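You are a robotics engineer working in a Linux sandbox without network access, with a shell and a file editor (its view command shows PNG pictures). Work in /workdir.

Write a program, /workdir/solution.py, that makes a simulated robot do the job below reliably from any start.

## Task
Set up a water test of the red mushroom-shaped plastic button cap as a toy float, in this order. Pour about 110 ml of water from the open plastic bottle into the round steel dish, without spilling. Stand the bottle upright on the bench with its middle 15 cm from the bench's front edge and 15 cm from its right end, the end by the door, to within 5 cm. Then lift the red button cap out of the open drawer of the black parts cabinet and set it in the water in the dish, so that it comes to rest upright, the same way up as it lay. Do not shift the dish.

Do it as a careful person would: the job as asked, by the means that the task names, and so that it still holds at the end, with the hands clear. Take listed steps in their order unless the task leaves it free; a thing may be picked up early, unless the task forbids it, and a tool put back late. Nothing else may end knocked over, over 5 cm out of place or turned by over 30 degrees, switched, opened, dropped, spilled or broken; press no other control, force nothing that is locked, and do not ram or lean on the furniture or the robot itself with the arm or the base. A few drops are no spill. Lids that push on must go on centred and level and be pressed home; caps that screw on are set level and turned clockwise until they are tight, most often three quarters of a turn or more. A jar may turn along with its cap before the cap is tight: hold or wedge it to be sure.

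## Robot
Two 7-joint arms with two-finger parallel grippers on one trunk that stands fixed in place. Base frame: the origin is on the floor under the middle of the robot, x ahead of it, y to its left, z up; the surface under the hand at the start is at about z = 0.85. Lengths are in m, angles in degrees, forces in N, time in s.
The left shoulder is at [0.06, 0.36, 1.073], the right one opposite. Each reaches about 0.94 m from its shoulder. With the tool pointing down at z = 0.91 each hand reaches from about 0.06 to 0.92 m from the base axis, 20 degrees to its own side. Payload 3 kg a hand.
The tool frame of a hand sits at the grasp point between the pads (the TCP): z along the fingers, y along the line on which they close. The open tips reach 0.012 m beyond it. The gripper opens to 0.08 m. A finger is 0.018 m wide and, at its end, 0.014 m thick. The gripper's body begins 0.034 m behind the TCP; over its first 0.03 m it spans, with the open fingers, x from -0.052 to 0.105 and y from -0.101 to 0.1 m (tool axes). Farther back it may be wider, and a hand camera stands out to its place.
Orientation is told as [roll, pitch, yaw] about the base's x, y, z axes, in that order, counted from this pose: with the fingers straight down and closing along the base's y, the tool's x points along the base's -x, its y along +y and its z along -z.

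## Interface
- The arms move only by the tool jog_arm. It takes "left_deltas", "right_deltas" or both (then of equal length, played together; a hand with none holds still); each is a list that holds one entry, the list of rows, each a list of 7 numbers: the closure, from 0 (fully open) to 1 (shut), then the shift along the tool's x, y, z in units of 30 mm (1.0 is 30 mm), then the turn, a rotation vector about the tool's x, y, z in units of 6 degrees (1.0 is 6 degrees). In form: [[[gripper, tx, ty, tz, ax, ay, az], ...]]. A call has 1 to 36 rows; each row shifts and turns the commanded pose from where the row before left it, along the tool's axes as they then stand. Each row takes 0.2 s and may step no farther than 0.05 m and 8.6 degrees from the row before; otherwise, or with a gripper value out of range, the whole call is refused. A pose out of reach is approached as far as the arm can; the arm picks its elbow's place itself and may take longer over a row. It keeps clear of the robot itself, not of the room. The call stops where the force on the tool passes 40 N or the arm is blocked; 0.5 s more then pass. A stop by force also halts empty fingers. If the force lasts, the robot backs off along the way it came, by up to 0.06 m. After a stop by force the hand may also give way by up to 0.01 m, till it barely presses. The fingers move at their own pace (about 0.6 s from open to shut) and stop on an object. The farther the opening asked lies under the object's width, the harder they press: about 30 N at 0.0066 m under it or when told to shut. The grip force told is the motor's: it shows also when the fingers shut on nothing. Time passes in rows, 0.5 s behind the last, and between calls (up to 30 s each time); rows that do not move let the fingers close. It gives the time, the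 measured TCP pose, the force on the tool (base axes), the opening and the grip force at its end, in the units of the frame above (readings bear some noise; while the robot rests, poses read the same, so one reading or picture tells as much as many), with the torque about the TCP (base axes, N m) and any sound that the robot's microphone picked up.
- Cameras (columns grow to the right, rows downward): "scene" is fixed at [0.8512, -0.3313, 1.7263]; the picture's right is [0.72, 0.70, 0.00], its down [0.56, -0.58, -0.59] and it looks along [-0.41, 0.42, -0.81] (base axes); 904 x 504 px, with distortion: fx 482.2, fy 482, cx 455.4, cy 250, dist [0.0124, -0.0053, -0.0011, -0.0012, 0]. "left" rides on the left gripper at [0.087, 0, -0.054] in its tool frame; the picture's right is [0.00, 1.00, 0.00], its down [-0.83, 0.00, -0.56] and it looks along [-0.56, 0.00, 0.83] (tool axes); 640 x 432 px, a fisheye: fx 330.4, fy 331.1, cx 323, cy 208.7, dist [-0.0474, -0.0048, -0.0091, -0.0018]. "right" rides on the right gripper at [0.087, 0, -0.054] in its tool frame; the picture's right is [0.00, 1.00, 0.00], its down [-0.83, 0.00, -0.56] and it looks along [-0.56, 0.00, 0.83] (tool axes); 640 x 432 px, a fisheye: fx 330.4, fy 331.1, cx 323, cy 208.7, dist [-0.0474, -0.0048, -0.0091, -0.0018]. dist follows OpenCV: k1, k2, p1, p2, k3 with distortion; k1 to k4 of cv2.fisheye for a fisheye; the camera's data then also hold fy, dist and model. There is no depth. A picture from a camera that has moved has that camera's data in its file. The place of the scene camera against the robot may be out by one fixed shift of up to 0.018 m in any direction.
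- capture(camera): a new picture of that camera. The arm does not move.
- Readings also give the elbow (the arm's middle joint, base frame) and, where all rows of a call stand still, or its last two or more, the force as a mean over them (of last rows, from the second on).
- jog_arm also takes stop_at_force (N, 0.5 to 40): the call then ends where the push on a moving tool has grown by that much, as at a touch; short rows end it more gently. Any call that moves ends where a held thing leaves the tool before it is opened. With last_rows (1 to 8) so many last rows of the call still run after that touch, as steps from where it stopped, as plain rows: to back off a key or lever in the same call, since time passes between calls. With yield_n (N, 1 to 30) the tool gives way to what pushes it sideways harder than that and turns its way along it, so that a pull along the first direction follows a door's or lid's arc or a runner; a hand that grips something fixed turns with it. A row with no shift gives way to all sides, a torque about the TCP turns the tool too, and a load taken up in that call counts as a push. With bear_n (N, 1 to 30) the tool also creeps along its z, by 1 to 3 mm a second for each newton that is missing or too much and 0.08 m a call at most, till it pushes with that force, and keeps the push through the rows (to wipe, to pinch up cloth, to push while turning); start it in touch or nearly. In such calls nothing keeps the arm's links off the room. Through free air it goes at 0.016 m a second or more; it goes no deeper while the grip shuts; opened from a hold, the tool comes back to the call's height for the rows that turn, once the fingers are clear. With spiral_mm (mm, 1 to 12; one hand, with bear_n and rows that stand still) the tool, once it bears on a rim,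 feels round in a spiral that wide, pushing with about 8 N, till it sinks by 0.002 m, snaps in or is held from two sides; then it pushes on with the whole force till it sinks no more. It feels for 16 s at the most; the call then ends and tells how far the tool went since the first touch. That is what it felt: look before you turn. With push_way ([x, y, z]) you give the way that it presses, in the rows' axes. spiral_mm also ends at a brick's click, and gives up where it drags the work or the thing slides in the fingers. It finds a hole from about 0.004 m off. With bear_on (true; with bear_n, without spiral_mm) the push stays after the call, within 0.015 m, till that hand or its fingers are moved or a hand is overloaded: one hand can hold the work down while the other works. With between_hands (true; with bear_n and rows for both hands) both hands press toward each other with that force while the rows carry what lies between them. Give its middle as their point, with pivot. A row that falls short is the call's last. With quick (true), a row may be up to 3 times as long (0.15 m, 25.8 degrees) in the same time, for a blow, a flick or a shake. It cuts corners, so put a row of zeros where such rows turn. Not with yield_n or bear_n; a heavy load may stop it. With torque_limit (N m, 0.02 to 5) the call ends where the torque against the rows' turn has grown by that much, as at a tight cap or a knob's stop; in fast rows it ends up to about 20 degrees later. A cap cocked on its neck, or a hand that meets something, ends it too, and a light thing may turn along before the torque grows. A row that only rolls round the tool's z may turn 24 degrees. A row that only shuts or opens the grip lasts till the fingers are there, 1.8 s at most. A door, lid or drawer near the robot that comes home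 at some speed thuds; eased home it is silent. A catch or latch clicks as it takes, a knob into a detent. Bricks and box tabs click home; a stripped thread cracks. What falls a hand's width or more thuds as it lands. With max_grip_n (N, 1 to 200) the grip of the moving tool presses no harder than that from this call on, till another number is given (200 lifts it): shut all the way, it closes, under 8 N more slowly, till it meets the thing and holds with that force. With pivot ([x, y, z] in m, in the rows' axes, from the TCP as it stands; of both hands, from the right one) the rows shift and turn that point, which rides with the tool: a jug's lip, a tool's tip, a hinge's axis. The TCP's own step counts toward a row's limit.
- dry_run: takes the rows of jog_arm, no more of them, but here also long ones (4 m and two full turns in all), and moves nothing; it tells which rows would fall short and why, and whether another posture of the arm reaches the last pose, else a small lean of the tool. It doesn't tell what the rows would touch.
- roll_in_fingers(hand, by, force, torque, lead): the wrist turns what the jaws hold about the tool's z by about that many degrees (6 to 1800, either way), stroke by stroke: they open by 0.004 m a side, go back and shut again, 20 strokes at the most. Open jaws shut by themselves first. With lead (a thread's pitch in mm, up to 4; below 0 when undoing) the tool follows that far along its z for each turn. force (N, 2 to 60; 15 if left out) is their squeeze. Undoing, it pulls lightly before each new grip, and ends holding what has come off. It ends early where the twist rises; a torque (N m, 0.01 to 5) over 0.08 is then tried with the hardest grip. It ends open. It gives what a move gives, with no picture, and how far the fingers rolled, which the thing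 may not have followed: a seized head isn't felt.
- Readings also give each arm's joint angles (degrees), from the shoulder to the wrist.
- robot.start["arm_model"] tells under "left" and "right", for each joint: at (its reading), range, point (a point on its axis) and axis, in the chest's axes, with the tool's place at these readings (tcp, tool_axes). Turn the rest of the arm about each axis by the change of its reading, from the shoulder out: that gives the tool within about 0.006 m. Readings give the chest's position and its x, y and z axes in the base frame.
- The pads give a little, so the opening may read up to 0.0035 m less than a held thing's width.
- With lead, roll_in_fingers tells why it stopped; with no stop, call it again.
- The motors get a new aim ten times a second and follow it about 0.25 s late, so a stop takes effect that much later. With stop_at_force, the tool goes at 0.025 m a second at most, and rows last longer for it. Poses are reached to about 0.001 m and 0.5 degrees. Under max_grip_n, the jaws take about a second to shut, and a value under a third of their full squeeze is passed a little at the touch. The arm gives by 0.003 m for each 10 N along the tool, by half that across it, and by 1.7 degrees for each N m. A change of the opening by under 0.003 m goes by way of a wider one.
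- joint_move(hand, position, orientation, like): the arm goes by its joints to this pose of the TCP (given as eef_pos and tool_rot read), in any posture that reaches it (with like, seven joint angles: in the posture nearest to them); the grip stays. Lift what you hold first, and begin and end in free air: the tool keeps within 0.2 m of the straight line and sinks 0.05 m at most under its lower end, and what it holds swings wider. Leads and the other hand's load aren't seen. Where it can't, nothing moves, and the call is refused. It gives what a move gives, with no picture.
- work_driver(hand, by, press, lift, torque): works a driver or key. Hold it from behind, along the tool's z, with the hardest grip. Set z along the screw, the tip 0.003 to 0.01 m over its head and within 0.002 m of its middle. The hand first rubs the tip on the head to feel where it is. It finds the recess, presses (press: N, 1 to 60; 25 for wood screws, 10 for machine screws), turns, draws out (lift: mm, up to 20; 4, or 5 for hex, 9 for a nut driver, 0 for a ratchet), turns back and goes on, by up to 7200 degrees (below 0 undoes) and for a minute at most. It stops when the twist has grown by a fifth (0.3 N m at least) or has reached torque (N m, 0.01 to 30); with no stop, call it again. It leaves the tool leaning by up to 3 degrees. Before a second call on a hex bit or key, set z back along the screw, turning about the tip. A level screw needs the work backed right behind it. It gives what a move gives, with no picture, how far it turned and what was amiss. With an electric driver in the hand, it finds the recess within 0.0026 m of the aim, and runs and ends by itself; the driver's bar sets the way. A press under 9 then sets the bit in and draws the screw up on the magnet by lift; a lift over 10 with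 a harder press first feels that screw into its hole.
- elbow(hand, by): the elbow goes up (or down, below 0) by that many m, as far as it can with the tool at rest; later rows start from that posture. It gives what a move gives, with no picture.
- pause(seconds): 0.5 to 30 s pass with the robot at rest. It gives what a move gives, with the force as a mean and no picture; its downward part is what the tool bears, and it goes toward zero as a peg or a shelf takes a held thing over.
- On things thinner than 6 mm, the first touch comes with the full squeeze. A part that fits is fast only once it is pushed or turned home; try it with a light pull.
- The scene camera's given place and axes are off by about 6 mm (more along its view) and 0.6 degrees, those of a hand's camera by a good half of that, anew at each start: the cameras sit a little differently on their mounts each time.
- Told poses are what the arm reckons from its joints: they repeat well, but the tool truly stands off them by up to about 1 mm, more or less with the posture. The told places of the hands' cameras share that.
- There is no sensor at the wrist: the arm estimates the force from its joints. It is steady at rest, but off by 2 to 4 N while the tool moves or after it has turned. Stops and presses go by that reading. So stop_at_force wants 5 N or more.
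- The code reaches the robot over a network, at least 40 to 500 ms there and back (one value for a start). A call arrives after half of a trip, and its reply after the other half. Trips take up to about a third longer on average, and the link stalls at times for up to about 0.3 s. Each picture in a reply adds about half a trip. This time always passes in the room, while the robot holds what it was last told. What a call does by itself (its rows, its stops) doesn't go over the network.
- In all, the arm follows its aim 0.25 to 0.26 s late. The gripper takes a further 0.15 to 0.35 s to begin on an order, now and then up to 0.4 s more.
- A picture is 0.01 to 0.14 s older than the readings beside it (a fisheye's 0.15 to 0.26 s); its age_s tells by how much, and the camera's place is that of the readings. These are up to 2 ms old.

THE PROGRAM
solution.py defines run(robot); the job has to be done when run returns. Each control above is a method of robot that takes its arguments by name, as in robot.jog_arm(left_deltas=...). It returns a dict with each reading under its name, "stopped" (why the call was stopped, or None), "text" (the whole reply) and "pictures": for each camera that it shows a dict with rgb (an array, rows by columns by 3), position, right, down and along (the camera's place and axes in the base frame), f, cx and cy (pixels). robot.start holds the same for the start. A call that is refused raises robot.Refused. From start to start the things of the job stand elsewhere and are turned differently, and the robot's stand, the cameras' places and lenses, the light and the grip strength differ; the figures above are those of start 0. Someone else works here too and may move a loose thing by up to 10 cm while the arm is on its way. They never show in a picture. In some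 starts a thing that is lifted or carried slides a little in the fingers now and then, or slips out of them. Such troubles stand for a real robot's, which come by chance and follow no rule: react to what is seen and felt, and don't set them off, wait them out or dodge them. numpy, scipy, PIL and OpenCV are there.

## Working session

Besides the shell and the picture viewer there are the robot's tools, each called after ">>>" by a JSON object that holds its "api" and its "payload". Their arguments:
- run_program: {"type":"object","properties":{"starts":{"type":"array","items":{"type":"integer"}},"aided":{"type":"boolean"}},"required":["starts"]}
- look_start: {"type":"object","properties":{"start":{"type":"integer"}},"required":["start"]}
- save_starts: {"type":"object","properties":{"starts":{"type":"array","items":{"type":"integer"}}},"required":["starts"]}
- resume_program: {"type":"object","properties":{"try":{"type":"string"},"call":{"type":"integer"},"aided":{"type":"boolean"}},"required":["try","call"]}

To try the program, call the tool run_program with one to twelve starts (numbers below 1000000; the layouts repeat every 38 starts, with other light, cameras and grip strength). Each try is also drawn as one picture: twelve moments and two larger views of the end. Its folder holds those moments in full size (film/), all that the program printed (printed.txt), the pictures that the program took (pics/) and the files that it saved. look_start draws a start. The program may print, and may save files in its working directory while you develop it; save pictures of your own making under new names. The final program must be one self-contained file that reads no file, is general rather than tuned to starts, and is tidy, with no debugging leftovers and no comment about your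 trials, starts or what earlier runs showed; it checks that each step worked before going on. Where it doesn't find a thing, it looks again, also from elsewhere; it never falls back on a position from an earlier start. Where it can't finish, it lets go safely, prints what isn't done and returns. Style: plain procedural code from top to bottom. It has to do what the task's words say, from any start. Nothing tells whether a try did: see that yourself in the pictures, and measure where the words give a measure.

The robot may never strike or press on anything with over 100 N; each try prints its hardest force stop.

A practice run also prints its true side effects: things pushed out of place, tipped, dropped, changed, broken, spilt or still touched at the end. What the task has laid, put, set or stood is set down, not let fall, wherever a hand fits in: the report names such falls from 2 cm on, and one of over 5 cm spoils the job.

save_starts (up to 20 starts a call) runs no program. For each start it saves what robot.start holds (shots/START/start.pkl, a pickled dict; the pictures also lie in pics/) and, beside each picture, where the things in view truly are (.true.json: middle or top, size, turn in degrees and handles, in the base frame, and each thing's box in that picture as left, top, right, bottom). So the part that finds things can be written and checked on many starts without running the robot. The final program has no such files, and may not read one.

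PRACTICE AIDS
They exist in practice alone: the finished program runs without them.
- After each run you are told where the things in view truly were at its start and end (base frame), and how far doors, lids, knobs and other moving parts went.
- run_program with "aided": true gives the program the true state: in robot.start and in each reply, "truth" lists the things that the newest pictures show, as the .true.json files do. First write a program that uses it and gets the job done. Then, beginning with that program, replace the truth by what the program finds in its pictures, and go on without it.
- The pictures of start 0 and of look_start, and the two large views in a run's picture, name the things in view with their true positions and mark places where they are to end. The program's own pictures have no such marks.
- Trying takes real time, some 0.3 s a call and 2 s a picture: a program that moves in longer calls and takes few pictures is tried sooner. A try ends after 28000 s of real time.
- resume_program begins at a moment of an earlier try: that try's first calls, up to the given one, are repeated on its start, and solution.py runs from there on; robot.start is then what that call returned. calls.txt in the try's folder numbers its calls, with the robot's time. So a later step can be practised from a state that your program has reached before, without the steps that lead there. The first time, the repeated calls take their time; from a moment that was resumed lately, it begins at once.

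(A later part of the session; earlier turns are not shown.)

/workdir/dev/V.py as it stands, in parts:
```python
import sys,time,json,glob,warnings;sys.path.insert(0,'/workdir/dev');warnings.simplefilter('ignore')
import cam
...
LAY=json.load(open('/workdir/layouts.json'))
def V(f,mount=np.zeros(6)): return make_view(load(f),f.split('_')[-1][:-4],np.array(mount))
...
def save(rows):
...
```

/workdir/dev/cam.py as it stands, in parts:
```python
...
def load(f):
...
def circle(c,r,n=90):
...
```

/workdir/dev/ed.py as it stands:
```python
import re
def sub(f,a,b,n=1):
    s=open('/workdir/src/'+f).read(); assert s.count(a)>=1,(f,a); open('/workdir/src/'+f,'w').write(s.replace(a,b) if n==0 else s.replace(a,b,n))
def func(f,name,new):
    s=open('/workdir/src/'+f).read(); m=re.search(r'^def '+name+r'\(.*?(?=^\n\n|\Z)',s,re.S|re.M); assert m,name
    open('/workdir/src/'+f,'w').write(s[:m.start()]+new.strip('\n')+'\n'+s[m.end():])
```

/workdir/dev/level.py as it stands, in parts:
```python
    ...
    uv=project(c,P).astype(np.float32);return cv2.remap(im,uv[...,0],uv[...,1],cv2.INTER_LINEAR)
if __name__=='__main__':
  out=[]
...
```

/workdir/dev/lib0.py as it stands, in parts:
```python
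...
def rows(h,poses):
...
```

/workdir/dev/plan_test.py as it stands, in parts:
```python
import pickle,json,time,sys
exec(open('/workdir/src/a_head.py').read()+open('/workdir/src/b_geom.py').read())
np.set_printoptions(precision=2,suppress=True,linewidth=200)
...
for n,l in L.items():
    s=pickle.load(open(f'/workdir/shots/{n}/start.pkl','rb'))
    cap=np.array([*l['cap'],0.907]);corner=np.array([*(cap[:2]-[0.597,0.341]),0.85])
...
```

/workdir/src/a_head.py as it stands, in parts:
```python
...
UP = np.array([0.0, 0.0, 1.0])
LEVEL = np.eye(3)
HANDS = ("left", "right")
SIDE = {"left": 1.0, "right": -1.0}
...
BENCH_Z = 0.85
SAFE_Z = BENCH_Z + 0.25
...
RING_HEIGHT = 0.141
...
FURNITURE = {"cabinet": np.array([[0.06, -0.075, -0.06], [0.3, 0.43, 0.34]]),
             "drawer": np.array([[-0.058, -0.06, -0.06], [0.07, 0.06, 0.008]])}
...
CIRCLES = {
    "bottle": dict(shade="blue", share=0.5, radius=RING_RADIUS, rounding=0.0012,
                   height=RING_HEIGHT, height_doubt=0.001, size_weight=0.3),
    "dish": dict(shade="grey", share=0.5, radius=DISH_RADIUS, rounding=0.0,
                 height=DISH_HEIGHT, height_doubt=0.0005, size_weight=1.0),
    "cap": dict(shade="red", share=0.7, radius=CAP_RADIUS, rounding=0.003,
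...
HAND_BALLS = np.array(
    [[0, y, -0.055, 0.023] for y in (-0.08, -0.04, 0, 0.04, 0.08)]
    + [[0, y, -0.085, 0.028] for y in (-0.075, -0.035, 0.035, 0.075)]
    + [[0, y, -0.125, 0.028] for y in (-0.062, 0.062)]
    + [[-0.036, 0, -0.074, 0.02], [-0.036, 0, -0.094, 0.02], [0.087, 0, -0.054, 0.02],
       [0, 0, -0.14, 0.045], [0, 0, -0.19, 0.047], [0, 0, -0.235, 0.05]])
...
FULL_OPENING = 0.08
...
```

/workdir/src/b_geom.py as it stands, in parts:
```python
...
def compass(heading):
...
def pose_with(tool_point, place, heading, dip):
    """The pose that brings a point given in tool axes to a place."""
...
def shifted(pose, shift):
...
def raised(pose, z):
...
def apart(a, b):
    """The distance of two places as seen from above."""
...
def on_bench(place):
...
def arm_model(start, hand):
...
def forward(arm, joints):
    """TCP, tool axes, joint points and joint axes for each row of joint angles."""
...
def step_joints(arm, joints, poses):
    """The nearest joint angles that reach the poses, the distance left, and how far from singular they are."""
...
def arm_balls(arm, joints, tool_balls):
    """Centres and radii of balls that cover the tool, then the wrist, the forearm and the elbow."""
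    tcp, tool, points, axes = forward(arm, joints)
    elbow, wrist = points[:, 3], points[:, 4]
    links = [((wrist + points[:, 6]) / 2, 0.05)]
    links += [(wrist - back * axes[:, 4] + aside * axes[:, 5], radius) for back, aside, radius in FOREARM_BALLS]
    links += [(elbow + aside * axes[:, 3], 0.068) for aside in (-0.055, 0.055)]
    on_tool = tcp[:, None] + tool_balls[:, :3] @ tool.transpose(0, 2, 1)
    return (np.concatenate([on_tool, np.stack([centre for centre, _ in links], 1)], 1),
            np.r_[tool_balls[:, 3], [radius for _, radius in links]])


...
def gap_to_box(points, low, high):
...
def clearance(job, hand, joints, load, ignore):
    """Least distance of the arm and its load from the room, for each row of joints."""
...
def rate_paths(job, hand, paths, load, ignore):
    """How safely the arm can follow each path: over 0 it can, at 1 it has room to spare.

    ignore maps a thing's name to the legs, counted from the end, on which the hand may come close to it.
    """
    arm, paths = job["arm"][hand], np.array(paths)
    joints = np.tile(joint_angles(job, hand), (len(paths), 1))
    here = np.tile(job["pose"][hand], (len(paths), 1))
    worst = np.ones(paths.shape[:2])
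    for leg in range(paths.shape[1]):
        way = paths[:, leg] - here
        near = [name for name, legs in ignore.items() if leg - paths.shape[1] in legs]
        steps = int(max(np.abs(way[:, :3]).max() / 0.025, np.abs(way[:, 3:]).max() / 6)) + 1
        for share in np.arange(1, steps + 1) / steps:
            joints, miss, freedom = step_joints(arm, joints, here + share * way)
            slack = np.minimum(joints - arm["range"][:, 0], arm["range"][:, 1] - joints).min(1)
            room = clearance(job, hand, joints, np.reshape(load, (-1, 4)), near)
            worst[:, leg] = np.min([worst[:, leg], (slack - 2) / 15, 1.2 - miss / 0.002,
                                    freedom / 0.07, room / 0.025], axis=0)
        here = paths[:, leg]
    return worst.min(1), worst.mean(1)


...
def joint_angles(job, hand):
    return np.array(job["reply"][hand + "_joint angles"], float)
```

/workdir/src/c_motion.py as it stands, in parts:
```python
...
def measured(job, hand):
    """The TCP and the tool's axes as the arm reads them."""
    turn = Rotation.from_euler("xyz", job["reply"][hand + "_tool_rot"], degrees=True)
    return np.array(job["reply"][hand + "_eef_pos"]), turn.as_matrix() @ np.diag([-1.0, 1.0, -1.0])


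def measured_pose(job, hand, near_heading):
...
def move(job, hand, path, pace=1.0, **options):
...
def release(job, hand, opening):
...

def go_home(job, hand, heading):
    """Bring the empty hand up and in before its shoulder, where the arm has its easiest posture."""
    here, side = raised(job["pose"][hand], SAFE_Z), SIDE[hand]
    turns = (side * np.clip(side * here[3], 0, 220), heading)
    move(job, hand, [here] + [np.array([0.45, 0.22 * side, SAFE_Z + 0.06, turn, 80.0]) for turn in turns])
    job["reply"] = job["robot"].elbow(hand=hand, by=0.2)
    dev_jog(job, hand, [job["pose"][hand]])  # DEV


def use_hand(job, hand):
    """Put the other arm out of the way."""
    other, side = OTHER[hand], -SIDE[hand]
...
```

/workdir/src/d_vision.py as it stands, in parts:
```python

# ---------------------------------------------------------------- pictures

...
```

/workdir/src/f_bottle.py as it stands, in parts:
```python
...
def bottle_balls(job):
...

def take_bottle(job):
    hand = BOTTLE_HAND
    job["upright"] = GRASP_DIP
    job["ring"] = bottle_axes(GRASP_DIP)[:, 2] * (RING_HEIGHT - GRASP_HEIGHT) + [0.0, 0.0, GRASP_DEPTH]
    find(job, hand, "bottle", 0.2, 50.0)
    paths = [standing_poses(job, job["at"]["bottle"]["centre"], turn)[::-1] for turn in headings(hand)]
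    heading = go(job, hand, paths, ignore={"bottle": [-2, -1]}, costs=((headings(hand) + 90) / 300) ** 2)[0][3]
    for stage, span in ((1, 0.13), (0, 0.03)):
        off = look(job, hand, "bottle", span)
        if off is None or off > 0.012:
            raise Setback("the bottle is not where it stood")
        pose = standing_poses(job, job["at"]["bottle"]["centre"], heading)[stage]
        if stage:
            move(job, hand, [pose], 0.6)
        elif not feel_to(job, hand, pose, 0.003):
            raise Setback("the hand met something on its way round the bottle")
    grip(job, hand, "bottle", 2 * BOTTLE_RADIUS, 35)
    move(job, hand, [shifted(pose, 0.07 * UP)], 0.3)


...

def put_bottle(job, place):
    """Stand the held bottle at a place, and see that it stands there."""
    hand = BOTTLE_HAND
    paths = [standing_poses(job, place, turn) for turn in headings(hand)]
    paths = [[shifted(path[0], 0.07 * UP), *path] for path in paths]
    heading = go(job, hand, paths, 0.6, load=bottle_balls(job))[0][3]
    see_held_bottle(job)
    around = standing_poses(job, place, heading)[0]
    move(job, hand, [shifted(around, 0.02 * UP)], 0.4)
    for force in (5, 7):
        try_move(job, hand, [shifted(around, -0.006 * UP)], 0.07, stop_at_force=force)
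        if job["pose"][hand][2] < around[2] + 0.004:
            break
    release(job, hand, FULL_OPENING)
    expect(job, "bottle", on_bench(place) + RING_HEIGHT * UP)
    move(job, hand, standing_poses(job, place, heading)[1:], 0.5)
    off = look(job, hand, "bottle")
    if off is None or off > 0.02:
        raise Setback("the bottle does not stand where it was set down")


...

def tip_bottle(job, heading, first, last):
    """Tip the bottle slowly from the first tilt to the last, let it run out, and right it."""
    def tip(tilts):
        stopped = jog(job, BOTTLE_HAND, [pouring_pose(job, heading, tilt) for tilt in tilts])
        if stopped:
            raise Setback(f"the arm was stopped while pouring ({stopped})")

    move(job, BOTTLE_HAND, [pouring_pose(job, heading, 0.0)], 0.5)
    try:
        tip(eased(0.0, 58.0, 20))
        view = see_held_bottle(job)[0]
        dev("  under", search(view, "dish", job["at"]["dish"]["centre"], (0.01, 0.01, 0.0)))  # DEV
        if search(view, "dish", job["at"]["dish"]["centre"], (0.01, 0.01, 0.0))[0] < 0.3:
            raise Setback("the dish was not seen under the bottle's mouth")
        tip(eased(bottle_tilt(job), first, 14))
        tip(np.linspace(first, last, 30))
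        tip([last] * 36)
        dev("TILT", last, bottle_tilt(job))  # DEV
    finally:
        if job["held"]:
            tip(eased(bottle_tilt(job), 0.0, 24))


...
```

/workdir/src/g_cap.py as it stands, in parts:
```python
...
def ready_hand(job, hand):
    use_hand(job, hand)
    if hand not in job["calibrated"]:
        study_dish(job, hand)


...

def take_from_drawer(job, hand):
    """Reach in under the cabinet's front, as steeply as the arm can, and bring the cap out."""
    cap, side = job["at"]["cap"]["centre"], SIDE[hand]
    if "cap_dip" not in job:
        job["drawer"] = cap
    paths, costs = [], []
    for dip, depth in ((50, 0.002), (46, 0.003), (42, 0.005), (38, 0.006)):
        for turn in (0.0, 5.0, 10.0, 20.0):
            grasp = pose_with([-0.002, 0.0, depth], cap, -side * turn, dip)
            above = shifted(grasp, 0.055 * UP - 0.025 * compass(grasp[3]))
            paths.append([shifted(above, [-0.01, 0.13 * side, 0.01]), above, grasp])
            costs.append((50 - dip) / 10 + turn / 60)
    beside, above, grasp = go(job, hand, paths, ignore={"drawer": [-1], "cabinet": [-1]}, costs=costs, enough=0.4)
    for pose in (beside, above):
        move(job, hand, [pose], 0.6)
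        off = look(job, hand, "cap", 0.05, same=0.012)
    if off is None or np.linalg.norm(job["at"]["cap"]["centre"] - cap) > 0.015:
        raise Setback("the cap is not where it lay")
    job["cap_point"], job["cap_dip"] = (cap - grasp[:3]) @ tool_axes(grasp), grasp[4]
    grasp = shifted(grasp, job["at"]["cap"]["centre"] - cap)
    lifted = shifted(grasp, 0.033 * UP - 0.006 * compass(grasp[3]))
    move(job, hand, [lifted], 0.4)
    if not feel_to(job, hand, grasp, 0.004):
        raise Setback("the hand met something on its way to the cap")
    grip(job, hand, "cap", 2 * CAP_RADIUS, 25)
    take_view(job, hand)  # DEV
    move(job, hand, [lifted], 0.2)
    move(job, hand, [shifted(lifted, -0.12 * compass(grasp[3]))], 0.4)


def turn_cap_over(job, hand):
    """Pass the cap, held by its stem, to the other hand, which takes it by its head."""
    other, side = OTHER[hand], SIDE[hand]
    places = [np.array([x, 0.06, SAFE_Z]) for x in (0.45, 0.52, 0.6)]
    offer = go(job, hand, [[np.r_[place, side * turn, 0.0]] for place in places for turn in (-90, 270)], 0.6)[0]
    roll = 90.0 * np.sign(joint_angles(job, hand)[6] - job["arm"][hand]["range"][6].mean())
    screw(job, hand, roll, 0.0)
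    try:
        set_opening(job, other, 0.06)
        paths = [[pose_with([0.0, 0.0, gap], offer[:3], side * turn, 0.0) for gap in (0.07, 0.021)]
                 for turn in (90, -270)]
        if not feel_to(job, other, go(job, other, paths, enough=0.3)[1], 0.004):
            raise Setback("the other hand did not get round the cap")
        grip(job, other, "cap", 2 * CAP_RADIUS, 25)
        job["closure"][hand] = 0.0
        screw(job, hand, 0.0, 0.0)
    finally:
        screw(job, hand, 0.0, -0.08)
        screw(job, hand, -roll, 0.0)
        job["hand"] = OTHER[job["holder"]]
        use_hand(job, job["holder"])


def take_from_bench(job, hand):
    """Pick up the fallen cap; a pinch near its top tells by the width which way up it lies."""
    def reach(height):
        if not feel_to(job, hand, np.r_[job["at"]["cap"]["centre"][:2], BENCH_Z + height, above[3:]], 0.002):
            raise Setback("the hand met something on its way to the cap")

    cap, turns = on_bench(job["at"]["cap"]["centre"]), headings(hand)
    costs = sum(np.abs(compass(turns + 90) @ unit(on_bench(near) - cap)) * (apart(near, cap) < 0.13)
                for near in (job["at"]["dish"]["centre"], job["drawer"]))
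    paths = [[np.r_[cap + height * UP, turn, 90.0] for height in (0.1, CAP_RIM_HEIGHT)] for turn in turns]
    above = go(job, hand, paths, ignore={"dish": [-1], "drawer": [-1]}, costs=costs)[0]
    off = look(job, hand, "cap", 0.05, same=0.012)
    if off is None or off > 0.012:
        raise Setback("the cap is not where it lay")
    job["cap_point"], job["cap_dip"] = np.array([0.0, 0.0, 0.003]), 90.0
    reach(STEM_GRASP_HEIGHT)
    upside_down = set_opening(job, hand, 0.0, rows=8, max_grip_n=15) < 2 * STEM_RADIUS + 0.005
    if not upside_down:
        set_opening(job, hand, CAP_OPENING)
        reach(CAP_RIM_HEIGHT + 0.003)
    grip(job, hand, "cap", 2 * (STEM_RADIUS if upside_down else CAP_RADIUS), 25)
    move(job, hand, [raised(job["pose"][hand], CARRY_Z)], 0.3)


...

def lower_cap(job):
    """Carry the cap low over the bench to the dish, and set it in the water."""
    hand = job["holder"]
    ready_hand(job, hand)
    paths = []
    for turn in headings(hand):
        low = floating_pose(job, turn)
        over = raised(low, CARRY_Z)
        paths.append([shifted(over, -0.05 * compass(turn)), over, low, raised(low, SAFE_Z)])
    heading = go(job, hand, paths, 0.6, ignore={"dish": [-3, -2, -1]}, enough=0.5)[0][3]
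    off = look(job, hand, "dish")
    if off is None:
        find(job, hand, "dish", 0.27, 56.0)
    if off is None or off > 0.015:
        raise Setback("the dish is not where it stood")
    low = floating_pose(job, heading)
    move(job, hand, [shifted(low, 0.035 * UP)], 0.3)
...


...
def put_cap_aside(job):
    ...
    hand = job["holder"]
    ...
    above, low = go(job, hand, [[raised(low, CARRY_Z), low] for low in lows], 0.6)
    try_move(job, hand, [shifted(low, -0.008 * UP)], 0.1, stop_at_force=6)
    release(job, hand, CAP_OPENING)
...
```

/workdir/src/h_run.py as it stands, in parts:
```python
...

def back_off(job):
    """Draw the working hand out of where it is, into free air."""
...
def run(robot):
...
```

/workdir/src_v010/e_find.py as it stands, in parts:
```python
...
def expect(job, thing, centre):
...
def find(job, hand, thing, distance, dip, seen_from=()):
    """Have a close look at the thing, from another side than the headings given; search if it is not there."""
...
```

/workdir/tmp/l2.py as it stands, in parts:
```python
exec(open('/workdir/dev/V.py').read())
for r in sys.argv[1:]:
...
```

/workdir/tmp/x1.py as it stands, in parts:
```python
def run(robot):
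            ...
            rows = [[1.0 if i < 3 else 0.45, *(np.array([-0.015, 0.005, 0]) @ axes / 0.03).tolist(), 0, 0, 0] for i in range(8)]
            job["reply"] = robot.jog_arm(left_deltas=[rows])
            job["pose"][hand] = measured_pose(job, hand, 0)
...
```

```bash
cd /workdir && ./lg runs/012_start14 | sed -n '/PIC4/,$p' | cut -c1-170
```

```text
PIC4 l look<find {b: [0,0,0],d: [1,1,0],c: [-13,-1,0]}
 spot cap 1.0 ((1.0),([0.6339,0.151 ,0.8572]))
 look cap [0.6332 0.1504 0.8619] off 0.0127 mount [1.5 0.3 -9.9 0.1 0.2 -0. ]
SETBACK the left arm has no safe way to go
 jog l 340.9 5 [0.562 0.101 1.037 40.018 45.099] err [-0.1 0.3 0.1 -0.1 0.1] q [120 67 -92 128 37 43 -129] F [-1.2,2.5,0.1] o 0.0466 0.1 
 jog l 343.6 10 [0.532 0.075 1.101 39.994 45.098] err [0.1 -0.6 0.8 -0.1 0.1] q [125 68 -100 125 32 53 -128] F [-3.0,3.1,-3.4] o 0.0466 0.0 
 jog l 345.0 3 [0.532 0.075 1.101 39.971 44.7 ] err [-0.1 0.2 -0.1 -0. -0.4] q [126 68 -100 125 32 53 -128] F [-1.8,2.4,-2.6] o 0.0795 0.1 
 jog l 349.5 19 [0.45 0.22 1.159 -0.052 80. ] err [0.4 -0.2 -1.1 -0.1 -0. ] q [146 47 -137 138 32 72 -187] F [-1.9,1.8,-1.5] o 0.0795 0.1 
 jog l 350.9 1 [0.45 0.22 1.159 -0.052 80. ] err [0. 0. 0. 0. 0.] q [160 39 -147 138 21 67 -178] F [-0.2,3.3,-2.9] o 0.0795 0.1 [left hand out of reach,approached as far 
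 jog l 352.2 3 [0.45 0.219 1.159 0.035 80. ] err [0.1 -0.8 0.3 0.1 0. ] q [159 40 -146 138 21 67 -178] F [-1.1,3.0,-2.0] o 0.0466 0.0 
 plan left 0.27 2 [0.575 0.101 1.037 40. 45. ]
 jog l 359.1 23 [0.574 0.101 1.037 39.859 45.1 ] err [-0.1 -0.1 -0.4 -0.1 0.1] q [117 67 -91 126 36 43 -129] F [-1.3,2.6,-2.0] o 0.0466 0.1 
PIC5 l look<find {b: [0,0,0],d: [1,1,0],c: [0,-1,0]}
 spot cap 0.99 ((1.0),([0.6347,0.1519,0.8537]))
 look cap [0.6337 0.1509 0.8595] off 0.0005 mount [1.6 0.4 -9.9 0.1 0.2 -0.1]
SETBACK the left arm has no safe way to go
 jog l 363.0 5 [0.574 0.101 1.037 39.859 45.1 ] err [-0.3 -0.2 0. 0. 0. ] q [117 67 -91 126 36 43 -129] F [-2.5,2.1,-1.7] o 0.0466 0.1 
 jog l 365.7 10 [0.544 0.076 1.1 39.859 45.2 ] err [-0.5 -0.5 -0.1 0. 0.1] q [124 67 -100 124 32 52 -128] F [-1.2,4.2,-4.1] o 0.0466 0.0 
 jog l 367.1 3 [0.544 0.076 1.1 39.822 45.298] err [0.1 0. -0.1 -0. 0.1] q [123 67 -100 124 31 52 -128] F [-0.7,0.3,-1.3] o 0.0795 0.0 
 jog l 371.7 19 [0.45 0.22 1.161 0.218 79.8 ] err [0.4 -0.1 0.7 0.2 -0.2] q [146 47 -137 137 32 72 -187] F [-1.4,2.3,-0.9] o 0.0795 0.1 
 jog l 373.0 1 [0.45 0.22 1.161 0.218 79.8 ] err [0. 0. 0. 0. 0.] q [161 39 -147 138 20 66 -177] F [-1.2,3.4,-1.6] o 0.0795 0.1 [left hand out of reach,approached as far 
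 jog l 374.4 3 [0.45 0.22 1.161 0.118 79.8 ] err [0. -0.2 0. -0.1 0. ] q [160 40 -146 138 21 67 -178] F [-0.5,3.3,-2.2] o 0.0466 0.2 
 plan left 0.25 2 [0.575 0.102 1.035 40. 45. ]
 jog l 381.1 23 [0.574 0.101 1.035 39.988 45. ] err [-0.7 -1. 0.5 -0. -0. ] q [117 67 -91 126 36 43 -129] F [-1.8,2.6,0.0] o 0.0466 0.1 
PIC6 l look<find {b: [0,0,0],d: [1,1,0],c: [1,0,-2]}
 spot cap 1.0 ((1.0),([0.6353,0.1523,0.8525]))
 look cap [0.6343 0.1514 0.8569] off 0.0007 mount [1.6 0.4 -9.9 0.1 0.2 -0.1]
SETBACK the left arm has no safe way to go
 jog l 385.3 5 [0.575 0.101 1.035 39.988 45.1 ] err [0.1 0.5 -0.1 0. 0.1] q [117 67 -91 126 36 43 -129] F [-1.8,3.0,-3.2] o 0.0466 0.1 
 jog l 388.1 10 [0.545 0.076 1.1 39.982 45.099] err [0.7 -0.2 0.3 -0. 0.1] q [123 67 -99 124 31 52 -128] F [-1.0,2.7,-1.9] o 0.0466 0.0 
 jog l 389.4 3 [0.545 0.076 1.1 39.982 45.099] err [0. 0.2 0. 0. 0. ] q [123 67 -99 124 31 52 -128] F [-0.6,2.7,-2.6] o 0.0795 0.1 
 jog l 394.0 19 [0.45 0.22 1.159 -0.053 79.9 ] err [-0.3 -0.1 -0.9 -0.1 -0.1] q [146 47 -137 138 32 72 -187] F [-0.9,3.0,-2.9] o 0.0795 0.0 
 jog l 395.3 1 [0.45 0.22 1.159 -0.053 79.9 ] err [0. 0. 0. 0. 0.] q [161 39 -147 139 20 66 -177] F [-1.4,4.5,-3.5] o 0.0795 0.1 [left hand out of reach,approached as far
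 jog l 396.7 3 [0.45 0.22 1.159 0.035 79.8 ] err [-0.1 -0.3 0.1 0.1 -0.1] q [159 40 -146 139 21 67 -178] F [-1.2,2.1,-2.7] o 0.0466 0.0 
 plan left 0.25 2 [0.585 0.093 1.032 50. 45. ]
 jog l 403.7 25 [0.585 0.093 1.031 49.971 44.9 ] err [-0.2 0.5 -0.7 -0. -0.1] q [112 70 -90 118 33 53 -119] F [-3.9,3.6,-0.7] o 0.0466 0.2 
PIC7 l look<find {b: [0,0,0],d: [1,1,0],c: [1,0,-5]}
 spot cap 1.0 ((1.0),([0.6346,0.1516,0.8562]))
 look cap [0.6345 0.1516 0.856 ] off 0.0002 mount [1.6 0.5 -10. 0.2 0.2 -0.1]
SETBACK the left arm has no safe way to go
```

```bash
cd /workdir && ./lg runs/012_start14 | sed -n '1,/PIC4/p' | cut -c1-150
```

```text
SETBACK the left arm has no safe way to go
 jog l 289.5 5 [0.59 0.202 0.98 0.043 49.999] err [-0.1 0. 0. 0. 0.1] q [96 16 -84 146 -36 -8 -125] F [-2.7,2.7,-2.2] o 0.0466 0.1 
 jog l 293.0 14 [0.554 0.202 1.1 0.029 50. ] err [-0.3 -0.5 0. -0. 0.1] q [163 23 -144 149 -3 11 -156] F [-0.5,0.8,-4.3] o 0.0466 0.1 
 jog l 294.3 3 [0.554 0.202 1.1 0.029 50. ] err [0. 0.1 0. 0. 0. ] q [163 23 -144 149 -3 11 -156] F [-1.5,1.8,-4.9] o 0.0795 0.1 
 plan left 0.18 0 [0.357 0.071 1.061 200. 56. ]
 jog l 300.4 20 [0.456 0.137 1.081 99.879 52.9 ] err [0.3 0.5 0.2 -0.1 -0.1] q [120 52 -99 117 16 90 -73] F [0.6,2.4,1.5] o 0.0795 0.0 
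 jog l 305.3 20 [0.356 0.07 1.062 200.156 56. ] err [-0.7 -0.7 0.3 0.2 -0. ] q [118 64 -110 126 63 124 9] F [4.0,3.6,3.3] o 0.0795 0.1 
PIC1 l look<find {b: [0,0,0],d: [0,0,0],c: [-13,-1,0]}
 spot dish 0.89 ((0.93),([0.3195,0.0554,0.8758]))
 look dish [0.3194 0.0554 0.8846] off 0.0022 mount [-0. 0. -8.7 -0. -0. -0. ]
 plan left 0.98 0 [0.312 0.014 1.061 80. 56. ]
 jog l 312.0 24 [0.313 0.015 1.061 79.966 56.3 ] err [0.5 0.4 0.1 -0. 0.3] q [147 58 -102 123 24 91 -75] F [0.1,2.6,-1.8] o 0.0795 0.1 
PIC2 l look<find {b: [0,0,0],d: [1,-2,0],c: [-13,-1,0]}
 spot dish 0.87 ((0.87),([0.3158,0.058 ,0.8803]))
 look dish [0.3184 0.0577 0.8846] off 0.0044 mount [1.8 -0. -10.6 0. 0.1 0. ]
 plan left 1.0 0 [0.416 -0.024 1.052 140. 30. ]
 jog l 316.6 14 [0.416 -0.025 1.052 139.867 30.099] err [-0.6 -0.2 -0.1 -0.1 0.1] q [84 67 -78 62 38 147 -31] F [-0.8,0.8,1.9] o 0.0795 0.1 
PIC3 l look<find {b: [0,0,0],d: [0,1,0],c: [-13,-1,0]}
 spot dish 0.94 ((0.91),([0.3196,0.0567,0.8858]))
 look dish [0.3185 0.0576 0.8844] off 0.0009 mount [1.6 0.3 -9.9 0.1 0.2 -0. ]
 jog l 321.0 14 [0.449 0.22 1.16 140.117 80.2 ] err [-0.8 0.1 -0.3 0.2 0.2] q [116 57 -122 122 37 100 -58] F [1.5,0.5,1.0] o 0.0795 0.1 
 jog l 327.4 28 [0.451 0.22 1.16 -0.048 80. ] err [0.7 0. 0.1 -0. -0. ] q [146 47 -137 137 31 72 -187] F [-1.3,1.8,-1.7] o 0.0795 0.0 
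 jog l 328.7 1 [0.451 0.22 1.16 -0.048 80. ] err [0. 0. 0. 0. 0.] q [161 39 -147 138 19 67 -177] F [-0.7,2.7,-1.2] o 0.0795 0.1 [left hand out of reac
 jog l 330.1 3 [0.45 0.22 1.16 -0.034 80.1 ] err [-0.2 -0.5 0.1 0. 0.1] q [160 39 -146 138 21 67 -178] F [-1.9,2.1,-3.9] o 0.0466 0.1 
 plan left 0.23 2 [0.561 0.101 1.037 40. 45. ]
 jog l 337.0 23 [0.562 0.101 1.036 40.088 45. ] err [0.2 -0.3 -0.6 0.1 -0. ] q [120 68 -92 128 37 43 -129] F [-1.6,5.0,-0.8] o 0.0466 0.0 
PIC4 l look<find {b: [0,0,0],d: [1,1,0],c: [-13,-1,0]}
```

```bash
cd /workdir && python3 - <<'E'
import sys;sys.path.insert(0,'/workdir/dev')
from ed import *
func('c_motion.py','go_home','''
def go_home(job, hand, heading):
    """Bring the empty hand high before its shoulder, and there put the arm into its easiest posture."""
    here, side = raised(job["pose"][hand], SAFE_Z), SIDE[hand]
    home = [0.58, 0.2 * side, SAFE_Z + 0.08]
    move(job, hand, [here, np.r_[home, side * np.clip(side * here[3], 30, 220), 90.0]])
    job["reply"] = job["robot"].joint_move(hand=hand, position=home, orientation=[0.0, 0.0, heading % 360 - 180],
                                           like=[17.0, 0.0, 0.0, 103.0, 0.0, 77.0, side * heading - 163])
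    job["pose"][hand] = measured_pose(job, hand, heading)
    dev_jog(job, hand, [np.r_[home, heading, 90]])  # DEV
''')
sub('g_cap.py','roll = 90.0 * np.sign','roll = 90.0 * side * np.sign')
E
cat > dev/fake.py <<'E'
import sys,pickle,copy
exec(open('/workdir/dev/V.py').read())
np.set_printoptions(precision=3,suppress=True,linewidth=200)
class Fake:
    class Refused(Exception): pass
    def __init__(s,n):
        s.start=pickle.load(open(f'/workdir/shots/{n}/start.pkl','rb'));s.start.pop('pictures',None)
        s.arm={h:arm_model(s.start,h) for h in HANDS};s.r=dict(s.start,stopped=None);s.t=0
        s.q={h:np.array(s.start[h+'_joint angles'],float)[None] for h in HANDS}
    def ik(s,h,tcp,axes):
        global tool_axes
        old=tool_axes;tool_axes=lambda p:axes[None]
        s.q[h],m,f=step_joints(s.arm[h],s.q[h],np.r_[tcp,0,0][None]);tool_axes=old
    def rep(s,h):
        tcp,tool,_,_=forward(s.arm[h],s.q[h]);s.r=dict(s.r)
        s.r[h+'_eef_pos']=tcp[0];s.r[h+'_tool_rot']=Rotation.from_matrix(tool[0]@np.diag([-1.,1,-1])).as_euler('xyz',degrees=True);s.r[h+'_joint angles']=s.q[h][0]
        return s.r
    def jog_arm(s,**k):
        h='left' if 'left_deltas' in k else 'right';rows=np.array(k[h+'_deltas'][0])
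        assert len(rows)<=36 and np.linalg.norm(rows[:,1:4],axis=1).max()*.03<=.05 and np.linalg.norm(rows[:,4:],axis=1).max()*6<=8.6,'refused'
        tcp,axes,_,_=forward(s.arm[h],s.q[h]);tcp,axes=tcp[0],axes[0]
        fr=[];f=sys._getframe(1)
        while f: fr.append(f.f_code.co_name);f=f.f_back
        who=[n for n in fr if n not in('jog','try_move','move','go','feel_to','tip','set_opening','reach')][0]
        for r in rows:
            tcp=tcp+axes@r[1:4]*.03;axes=axes@Rotation.from_rotvec(r[4:]*6,degrees=True).as_matrix();s.ik(h,tcp,axes);s.t+=.2
            ig=[t for t,d in(('bottle',.075),('dish',.13)) if t in JOB['at'] and apart(tcp,JOB['at'][t]['centre'])<d and who in('take_bottle','put_bottle','grip','release','tip_bottle','lower_cap','take_from_bench','back_off')]
            if JOB['drawer'] is not None and apart(tcp,JOB['drawer'])<.14 and who in('take_from_drawer','grip'): ig+=['drawer','cabinet']
            c=clearance(JOB,h,s.q[h],np.reshape(bottle_balls(JOB) if JOB['held']=='bottle' else (),(-1,4)),ig)[0]
            sl=np.minimum(s.q[h]-s.arm[h]['range'][:,0],s.arm[h]['range'][:,1]-s.q[h])[0]
            if c<ST['c'][0]: ST['c']=(round(c,3),who)
            if sl.min()<ST['sl'][0]: ST['sl']=(round(sl.min()),int(sl.argmin())+1,who)
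        s.r=dict(s.r);s.t+=.9
        s.r[h+'_opening']=max(.08*(1-rows[-1,0]),s.width(h,tcp))
        return s.rep(h)
    def width(s,h,tcp):
        if JOB['held'] and JOB['holder']==h: return JOB['width']
        if JOB['held']: return .037
        return .056 if JOB['pose'][h][4]<25 else .021 if TRUE.get('flip') else .037
    def joint_move(s,hand,position,orientation,like):
        s.q[hand]=np.array(like)[None]
        for i in range(5): s.ik(hand,np.array(position),Rotation.from_euler('xyz',orientation,degrees=True).as_matrix()@np.diag([-1.,1,-1]))
        return s.rep(hand)
    def pause(s,seconds): s.t+=seconds
def dev(*a):
    if VERB: print(*a)
    if a[0]=='  plan' and a[2]<ST['r'][0]: ST['r']=(a[2],sys._getframe(3).f_code.co_name)
def dev_jog(job,h,p):
    if VERB>1: print('   jog',h[0],job['pose'][h],joint_angles(job,h).round())
def take_view(job,hand): return None
def bench_edge(v,o,s,a): return (TRUE['cap'][0]-.597-o[0]) if a is LEVEL else (TRUE['cap'][1]-.341-o[1])
def guess_place(job,v,t): expect(job,t,TRUE[t].copy())
def look(job,hand,thing,span=.13,same=0):
    if MOVE.get(thing) is not None:
        MOVE[thing][0]-=1
        if MOVE[thing][0]==0: TRUE[thing]=TRUE[thing]+MOVE[thing][1]
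    if thing=='bottle' and sys._getframe(1).f_code.co_name=='put_bottle' or thing=='cap' and sys._getframe(1).f_code.co_name=='lower_cap': TRUE[thing]=job['at'][thing]['centre']
    off=apart(job['at'][thing]['centre'],TRUE[thing]);expect(job,thing,TRUE[thing].copy());return off
def see_held_bottle(job): return None,None,None
def search(*a): return 1,None
def measure_water(job): return 200. if 'full' not in job else job['water'][0]+50
_att=attempt
def attempt(job,step):
    global JOB;JOB=job
    if step is float_cap and TRUE.get('fallen') is not None:
        job['cap_dip']=50;TRUE['cap']=TRUE['fallen'];expect(job,'cap',TRUE['cap'])
    return _att(job,step)
def one(a,verb=0):
    global TRUE,MOVE,ST,VERB,print
    n,mode,seed=a;VERB=verb;rng=np.random.default_rng(n*100+seed)
    TRUE={k:np.r_[v,BENCH_Z+CIRCLES[k]['height']] for k,v in LAY[str(n)].items()};MOVE={};ST=dict(c=(9,),sl=(99,),r=(9,))
    corner=TRUE['cap']-[.597,.341,0];goal=corner+.15
    if mode in('bottle','dish'):
        while 1:
            d=compass(rng.uniform(0,360))*rng.uniform(.05,.1);p=TRUE[mode]+d
            if (p-corner)[:2].min()>.06 and apart(p,TRUE['dish' if mode=='bottle' else 'bottle'])>.1 and min(gap_to_box(p*[1,1,0]+.9*UP,*(TRUE['cap']+c)) for c in FURNITURE.values())>.05: break
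        MOVE[mode]=[rng.integers(1,4 if mode=='bottle' else 6),d]
    if mode in('fall','flip'):
        while 1:
            p=TRUE['cap']+(TRUE['dish']-TRUE['cap'])*rng.uniform(.1,.95)+rng.normal(0,.03,3);p[2]=.862
            if apart(p,TRUE['dish'])>.068 and apart(p,goal)>.05 and p[0]<TRUE['cap'][0]-.07: break
        TRUE['fallen']=p;TRUE['flip']=mode=='flip'
    import io,contextlib;b=io.StringIO();F=Fake(n)
    with contextlib.redirect_stdout(sys.stdout if verb else b): run(F)
    out=[l for l in b.getvalue().split('\n') if l and not l.startswith(('Poured','Done'))]
    return a,round(F.t),{k:(float(v[0]),*v[1:]) for k,v in ST.items()},out
if __name__=='__main__':
    if sys.argv[1]=='v': print(one((int(sys.argv[2]),sys.argv[3],int(sys.argv[4])),int(sys.argv[5])))
    else:
        import multiprocessing as mp
        R=mp.Pool().map(one,[(n,m,s) for m in sys.argv[1].split(',') for s in range(int(sys.argv[2])) for n in range(38)],1)
        for a,t,st,out in R:
            out=[o for o in out if 'not where it stood' not in o]
            if out or st['c'][0]<.008 or st['sl'][0]<6 or st['r'][0]<.4: print(a,t,*st.values(),sorted(set(out)),len(out))
        print(len(R),'runs, mean time',np.mean([r[1] for r in R]))
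E
nproc; export OMP_NUM_THREADS=1 OPENBLAS_NUM_THREADS=1; time python3 dev/fake.py none 1
```

```text
2
(0, 'none', 0) 251 (0.016, 'release') (19.0, 4, 'find') (0.88, 'take_bottle') ['Not done: floating the cap.', 'Setback: the left arm has no safe way to go.'] 6
(2, 'none', 0) 252 (-0.028, 'release') (16.0, 4, 'find') (0.58, 'find') ['Not done: floating the cap.', 'Setback: the left arm has no safe way to go.'] 6
(3, 'none', 0) 253 (-0.018, 'go_home') (7.0, 4, 'find') (0.35, 'find') ['Not done: floating the cap.', 'Setback: the left arm has no safe way to go.'] 6
(4, 'none', 0) 287 (0.016, 'release') (6.0, 7, 'tip_bottle') (0.13, 'bring_to_dish') ['Not done: floating the cap.', 'Setback: the left arm has no safe way to go.'] 6
(5, 'none', 0) 196 (-0.05, 'release') (18.0, 4, 'find') (0.74, 'lower_cap') [] 0
(6, 'none', 0) 252 (-0.024, 'go_home') (17.0, 4, 'find') (0.88, 'take_bottle') ['Not done: floating the cap.', 'Setback: the left arm has no safe way to go.'] 6
(8, 'none', 0) 195 (0.003, 'release') (19.0, 4, 'find') (0.74, 'lower_cap') [] 0
(11, 'none', 0) 251 (0.016, 'release') (21.0, 4, 'find') (0.83, 'find') ['Not done: floating the cap.', 'Setback: the left arm has no safe way to go.'] 6
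(12, 'none', 0) 200 (-0.023, 'release') (20.0, 4, 'find') (0.74, 'lower_cap') [] 0
(14, 'none', 0) 245 (-0.018, 'go_home') (17.0, 4, 'find') (0.58, 'find') ['Not done: floating the cap.', 'Setback: the left arm has no safe way to go.'] 6
(17, 'none', 0) 193 (-0.023, 'release') (18.0, 4, 'find') (0.73, 'lower_cap') [] 0
(20, 'none', 0) 248 (-0.0, 'go_home') (22.0, 4, 'find') (0.88, 'take_bottle') ['Not done: floating the cap.', 'Setback: the left arm has no safe way to go.'] 6
(23, 'none', 0) 250 (0.016, 'release') (18.0, 7, 'tip_bottle') (0.88, 'take_bottle') ['Not done: floating the cap.', 'Setback: the left arm has no safe way to go.'] 6
(25, 'none', 0) 250 (0.016, 'release') (18.0, 4, 'find') (0.88, 'take_bottle') ['Not done: floating the cap.', 'Setback: the left arm has no safe way to go.'] 6
(26, 'none', 0) 256 (0.016, 'release') (18.0, 7, 'find') (0.88, 'take_bottle') ['Not done: floating the cap.', 'Setback: the left arm has no safe way to go.'] 6
(30, 'none', 0) 188 (0.013, 'take_from_drawer') (19.0, 2, 'take_from_drawer') (0.22, 'take_from_drawer') [] 0
(31, 'none', 0) 249 (-0.018, 'go_home') (19.0, 4, 'find') (0.59, 'find') ['Not done: floating the cap.', 'Setback: the left arm has no safe way to go.'] 6
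(33, 'none', 0) 193 (-0.023, 'release') (19.0, 4, 'find') (0.74, 'lower_cap') [] 0
38 runs, mean time 210.92105263157896
real	2m53.722s
user	5m29.363s
sys	0m7.081s
```

```bash
cd /workdir && export OMP_NUM_THREADS=1; python3 dev/fake.py v 14 none 0 2 | sed -n '/Poured/,$p' | cut -c1-140 | head -32; python3 dev/fake.py v 4 none 0 2 | sed -n '/CORNER/,/Poured/p' | cut -c1-140 | head -24; python3 -c "
import json;L=json.load(open('/workdir/layouts.json'))
for k in '4 5 12 14 2 3 6'.split(): print(k,L[k])"
```

```text
Poured 110 ml.
  plan right 0.88 0 [   0.43    -0.141    1.1   -150.      10.   ]
   jog r [   0.383   -0.169    1.001 -150.      10.   ] [ 14.  29.  18. 103.  -2. 129.   7.]
   jog r [   0.383   -0.169    0.951 -150.      10.   ] [ 14.  34.  18. 104.  -3. 124.   8.]
   jog r [   0.383   -0.169    0.925 -150.      10.   ] [ 15.  37.  17. 104.  -4. 121.   8.]
   jog r [   0.383   -0.169    0.925 -150.      10.   ] [ 15.  37.  17. 104.  -4. 121.   8.]
   jog r [   0.43    -0.141    1.1   -150.      10.   ] [ 16.  32.  18.  83.  -0. 146.   9.]
   jog r [   0.58   -0.2     1.18 -150.     90.  ] [  2.  -4.  15. 107.   1.  77. -14.]
   jog r [   0.58   -0.2     1.18 -180.     90.  ] [ 17.  -3.   0. 107.   0.  77.  17.]
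   jog r [   0.3   -0.7    1.2 -210.    90. ] [ -9. -33. -35. 125. -19.  83.  -8.]
  plan left 1.0 0 [  0.354   0.078   1.061 210.     56.   ]
   jog l [  0.354   0.078   1.061 210.     56.   ] [ 16. -14.  14. 136.  33.  80.  47.]
  plan left 1.0 0 [ 0.318  0.015  1.061 90.    56.   ]
   jog l [ 0.318  0.015  1.061 90.    56.   ] [ 32.  -1.  29. 120. -15.  91. -26.]
  plan left 1.0 0 [  0.429  -0.007   1.052 150.     30.   ]
   jog l [  0.429  -0.007   1.052 150.     30.   ] [ 28.  39.  17.  71.   6. 130.  19.]
   jog l [  0.58   0.2    1.18 150.    90.  ] [  9.  -3.   8. 107.   0.  77. -13.]
   jog l [ 0.58  0.2   1.18 -0.   90.  ] [  17.   -3.    0.  107.   -0.   77. -163.]
   jog l [ 0.58  0.2   1.18 -0.   90.  ] [  17.   -3.    0.  107.   -0.   77. -163.]
  plan left 0.58 2 [ 0.755 -0.005  1.085 20.    45.   ]
   jog l [ 0.755 -0.005  1.085 20.    45.   ] [ 22.  32.  14.  82. -58.  52. -95.]
Setback: the left arm has no safe way to go.
SETBACK the left arm has no safe way to go
   jog l [ 0.755 -0.005  1.085 20.    45.   ] [ 22.  32.  14.  82. -58.  52. -95.]
   jog l [ 0.719 -0.018  1.124 20.    45.   ] [ 23.  26.  16.  86. -56.  55. -95.]
   jog l [ 0.719 -0.018  1.124 20.    45.   ] [ 23.  26.  16.  86. -56.  55. -95.]
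   jog l [ 0.58  0.2   1.18 30.   90.  ] [   1.   -4.   16.  106.    1.   77. -134.]
   jog l [ 0.58  0.2   1.18 -0.   90.  ] [  17.   -3.    0.  107.   -0.   77. -163.]
   jog l [ 0.58  0.2   1.18 -0.   90.  ] [  17.   -3.    0.  107.   -0.   77. -163.]
  plan left 0.58 2 [ 0.755 -0.005  1.085 20.    45.   ]
   jog l [ 0.755 -0.005  1.085 20.    45.   ] [ 22.  32.  14.  82. -58.  52. -95.]
Setback: the left arm has no safe way to go.
CORNER [ 0.28 -0.32  0.85] [0.597 0.341 0.06 ]
  plan right 1.0 0 [ 0.409  0.352  1.061 30.    56.   ]
   jog r [  0.444   0.066   1.171 -75.     59.   ] [ 37.  17.  24.  83. -28. 104. -45.]
   jog r [ 0.409  0.352  1.061 30.    56.   ] [  40.   38.   36.   80.  -56.   50. -114.]
  plan right 0.98 0 [ 0.445  0.331  1.061 90.    56.   ]
   jog r [ 0.445  0.331  1.061 90.    56.   ] [  13.   52.   64.   84.  -41.   41. -193.]
  plan right 0.82 0 [ 0.445  0.245  1.052 90.    30.   ]
   jog r [ 0.445  0.245  1.052 90.    30.   ] [ -10.   56.   71.  113.  -47.    2. -195.]
  plan right 0.86 0 [ 0.663 -0.138  1.093 30.    50.   ]
   jog r [ 0.663 -0.138  1.093 30.    50.   ] [ -60.   18.   79.  126.  -32.   13. -169.]
  plan right 0.68 2 [  0.708  -0.109   0.931 -60.     10.   ]
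   jog r [  0.68   -0.062   1.1   -60.     10.   ] [-112.  -39.  145.   84.  -58.   85.  -64.]
   jog r [  0.68   -0.062   0.931 -60.     10.   ] [-116.  -54.  149.   83.  -54.   79.  -53.]
   jog r [  0.708  -0.109   0.931 -60.     10.   ] [-119.  -53.  148.   86.  -56.   74.  -52.]
   jog r [  0.708  -0.109   0.931 -60.     10.   ] [-119.  -53.  148.   86.  -56.   74.  -52.]
   jog r [  0.708  -0.109   1.001 -60.     10.   ] [-117.  -46.  146.   88.  -58.   76.  -56.]
  plan right 0.13 2 [   0.455    0.347    1.001 -250.      10.   ]
   jog r [  0.45   -0.36    1.001 -60.     10.   ] [-105.   14.  135.  159.  -90.   90.  -31.]
   jog r [   0.45    -0.36     1.001 -140.      10.   ] [-120.  -34.  131.  112.  -18.  113.  -37.]
   jog r [   0.45    -0.36     1.001 -220.      10.   ] [-141.  -47.  115.  106.   41.  141.   -8.]
   jog r [   0.405   -0.024    1.001 -235.      10.   ] [-92. -37. 105. 131.  90. 120.  31.]
   jog r [   0.361    0.313    1.001 -250.      10.   ] [-77. -46. 123. 107. 132.  81.  56.]
   jog r [   0.376    0.269    0.992 -250.      50.   ] [-65. -50. 107. 103.  95.  71.  79.]
   jog r [   0.455    0.347    1.001 -250.      10.   ] [-93. -57. 128.  85. 131.  82.  63.]
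4 {'bottle': [0.709, -0.112], 'dish': [0.445, 0.373], 'cap': [0.877, 0.021]}
5 {'bottle': [0.321, -0.159], 'dish': [0.415, 0.044], 'cap': [0.877, -0.079]}
12 {'bottle': [0.483, -0.086], 'dish': [0.34, 0.078], 'cap': [0.877, -0.029]}
14 {'bottle': [0.401, -0.232], 'dish': [0.318, 0.057], 'cap': [0.827, 0.021]}
2 {'bottle': [0.452, -0.109], 'dish': [0.329, 0.126], 'cap': [0.827, 0.121]}
3 {'bottle': [0.662, -0.147], 'dish': [0.399, -0.052], 'cap': [0.827, 0.021]}
6 {'bottle': [0.385, -0.176], 'dish': [0.356, -0.035], 'cap': [0.877, 0.021]}
```

```bash
cd /workdir && cat > tmp/z5.py <<'E'
import sys;sys.path.insert(0,'/workdir/dev')
import fake as F
from fake import *
def tfd(job,hand):
    cap=job['at']['cap']['centre'];side=SIDE[hand];arm=job['arm'][hand]
    grasp = pose_with([-0.002, 0.0, .002], cap, 0, 50)
    above = shifted(grasp, 0.055 * UP - 0.025 * compass(grasp[3]))
    q=joint_angles(job,hand)[None];here=job['pose'][hand]
    for p in [shifted(above, [-0.01, 0.13 * side, 0.01]), above, grasp]:
        for t in np.linspace(0,1,5):
            q,m,fr=step_joints(arm,q,(here+t*(p-here))[None])
            print('   ',q[0].round(),m*1000,fr,clearance(job,hand,q,np.zeros((0,4)),[]),clearance(job,hand,q,np.zeros((0,4)),['drawer','cabinet']))
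        here=p
    sys.exit()
F.take_from_drawer=tfd
F.one((14,'none',0),1)
E
OMP_NUM_THREADS=1 python3 tmp/z5.py | tail -16
```

```text
  plan left 0.58 2 [ 0.755 -0.005  1.085 20.    45.   ]
    [ 22.  32.  14.  82. -58.  52. -95.] [0.] [0.108] [0.059] [0.146]
    [ 17.  30.  14.  89. -59.  42. -99.] [0.] [0.111] [-0.011] [0.087]
    [  12.   30.   14.   94.  -59.   33. -103.] [0.] [0.101] [-0.065] [0.033]
    [   7.   31.   14.   97.  -59.   24. -109.] [0.] [0.087] [-0.065] [-0.019]
    [   1.   33.   15.   99.  -58.   17. -117.] [0.] [0.075] [-0.068] [-0.068]
    [   1.   33.   15.   99.  -58.   17. -117.] [0.] [0.075] [-0.068] [-0.068]
    [   4.   35.   15.   95.  -59.   20. -116.] [0.] [0.08] [-0.065] [-0.062]
    [   7.   37.   15.   91.  -59.   23. -114.] [0.] [0.086] [-0.065] [-0.055]
    [  10.   40.   15.   87.  -58.   25. -114.] [0.] [0.091] [-0.065] [-0.048]
    [  13.   43.   16.   82.  -58.   28. -113.] [0.] [0.095] [-0.056] [-0.039]
    [  13.   43.   16.   82.  -58.   28. -113.] [0.] [0.095] [-0.056] [-0.039]
    [  13.   45.   15.   80.  -58.   28. -113.] [0.] [0.093] [-0.065] [-0.055]
    [  14.   48.   15.   78.  -59.   28. -113.] [0.] [0.092] [-0.07] [-0.07]
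    [  14.   50.   14.   76.  -59.   27. -113.] [0.] [0.09] [-0.086] [-0.086]
    [  14.   53.   14.   74.  -59.   27. -113.] [0.] [0.088] [-0.1] [-0.1]
```

```bash
cd /workdir && python3 - <<'E'
import sys;sys.path.insert(0,'/workdir/dev')
from ed import *
sub('b_geom.py','''    links = [((wrist + points[:, 6]) / 2, 0.05)]
    links += [(wrist - back * axes[:, 4] + aside''','''    forearm = axes[:, 4] * np.sign(axes[0, 4] @ (wrist - elbow)[0])
    links = [((wrist + points[:, 6]) / 2, 0.05)]
    links += [(wrist - back * forearm + aside''')
sub('b_geom.py','''freedom / 0.07, room / 0.025], axis=0)''','''(140 - np.abs(joints[:, 2])) / 80, freedom / 0.07, room / 0.025], axis=0)''')
sub('f_bottle.py','''    find(job, hand, "bottle", 0.2, 50.0)
''','''    use_hand(job, hand)
    go_home(job, hand, -130.0)
    find(job, hand, "bottle", 0.2, 50.0)
''')
sub('f_bottle.py','''    release(job, hand, FULL_OPENING)
    expect(job, "bottle", on_bench(place) + RING_HEIGHT * UP)
''','''    expect(job, "bottle", on_bench(place) + RING_HEIGHT * UP)
    release(job, hand, FULL_OPENING)
''')
E
cat > tmp/z6.py <<'E'
exec(open('/workdir/dev/V.py').read())
import pickle
ims=[]
for n in (0,3,7,12):
    s=pickle.load(open(f'shots/{n}/start.pkl','rb'));p=s['pictures']['scene'];im=np.array(p['rgb']).astype(np.uint8).copy()
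    for h in HANDS:
        C,R=arm_balls(arm_model(s,h),np.array([s[h+'_joint angles']]),HAND_BALLS)
        for c,r in list(zip(C[0],R))[len(HAND_BALLS):]:
            d=np.array([p['right'],p['down'],p['along']])@(c-p['position'])
            if d[2]>0: cv2.circle(im,(int(p['cx']+p['f']*d[0]/d[2]),int(p['cy']+p['f']*d[1]/d[2])),int(p['f']*r/d[2]),(255,0,0))
    ims.append(cv2.resize(im,(640,357)))
save([ims[:2],ims[2:]])
E
python3 tmp/z6.py
```

```text
(no output)
```

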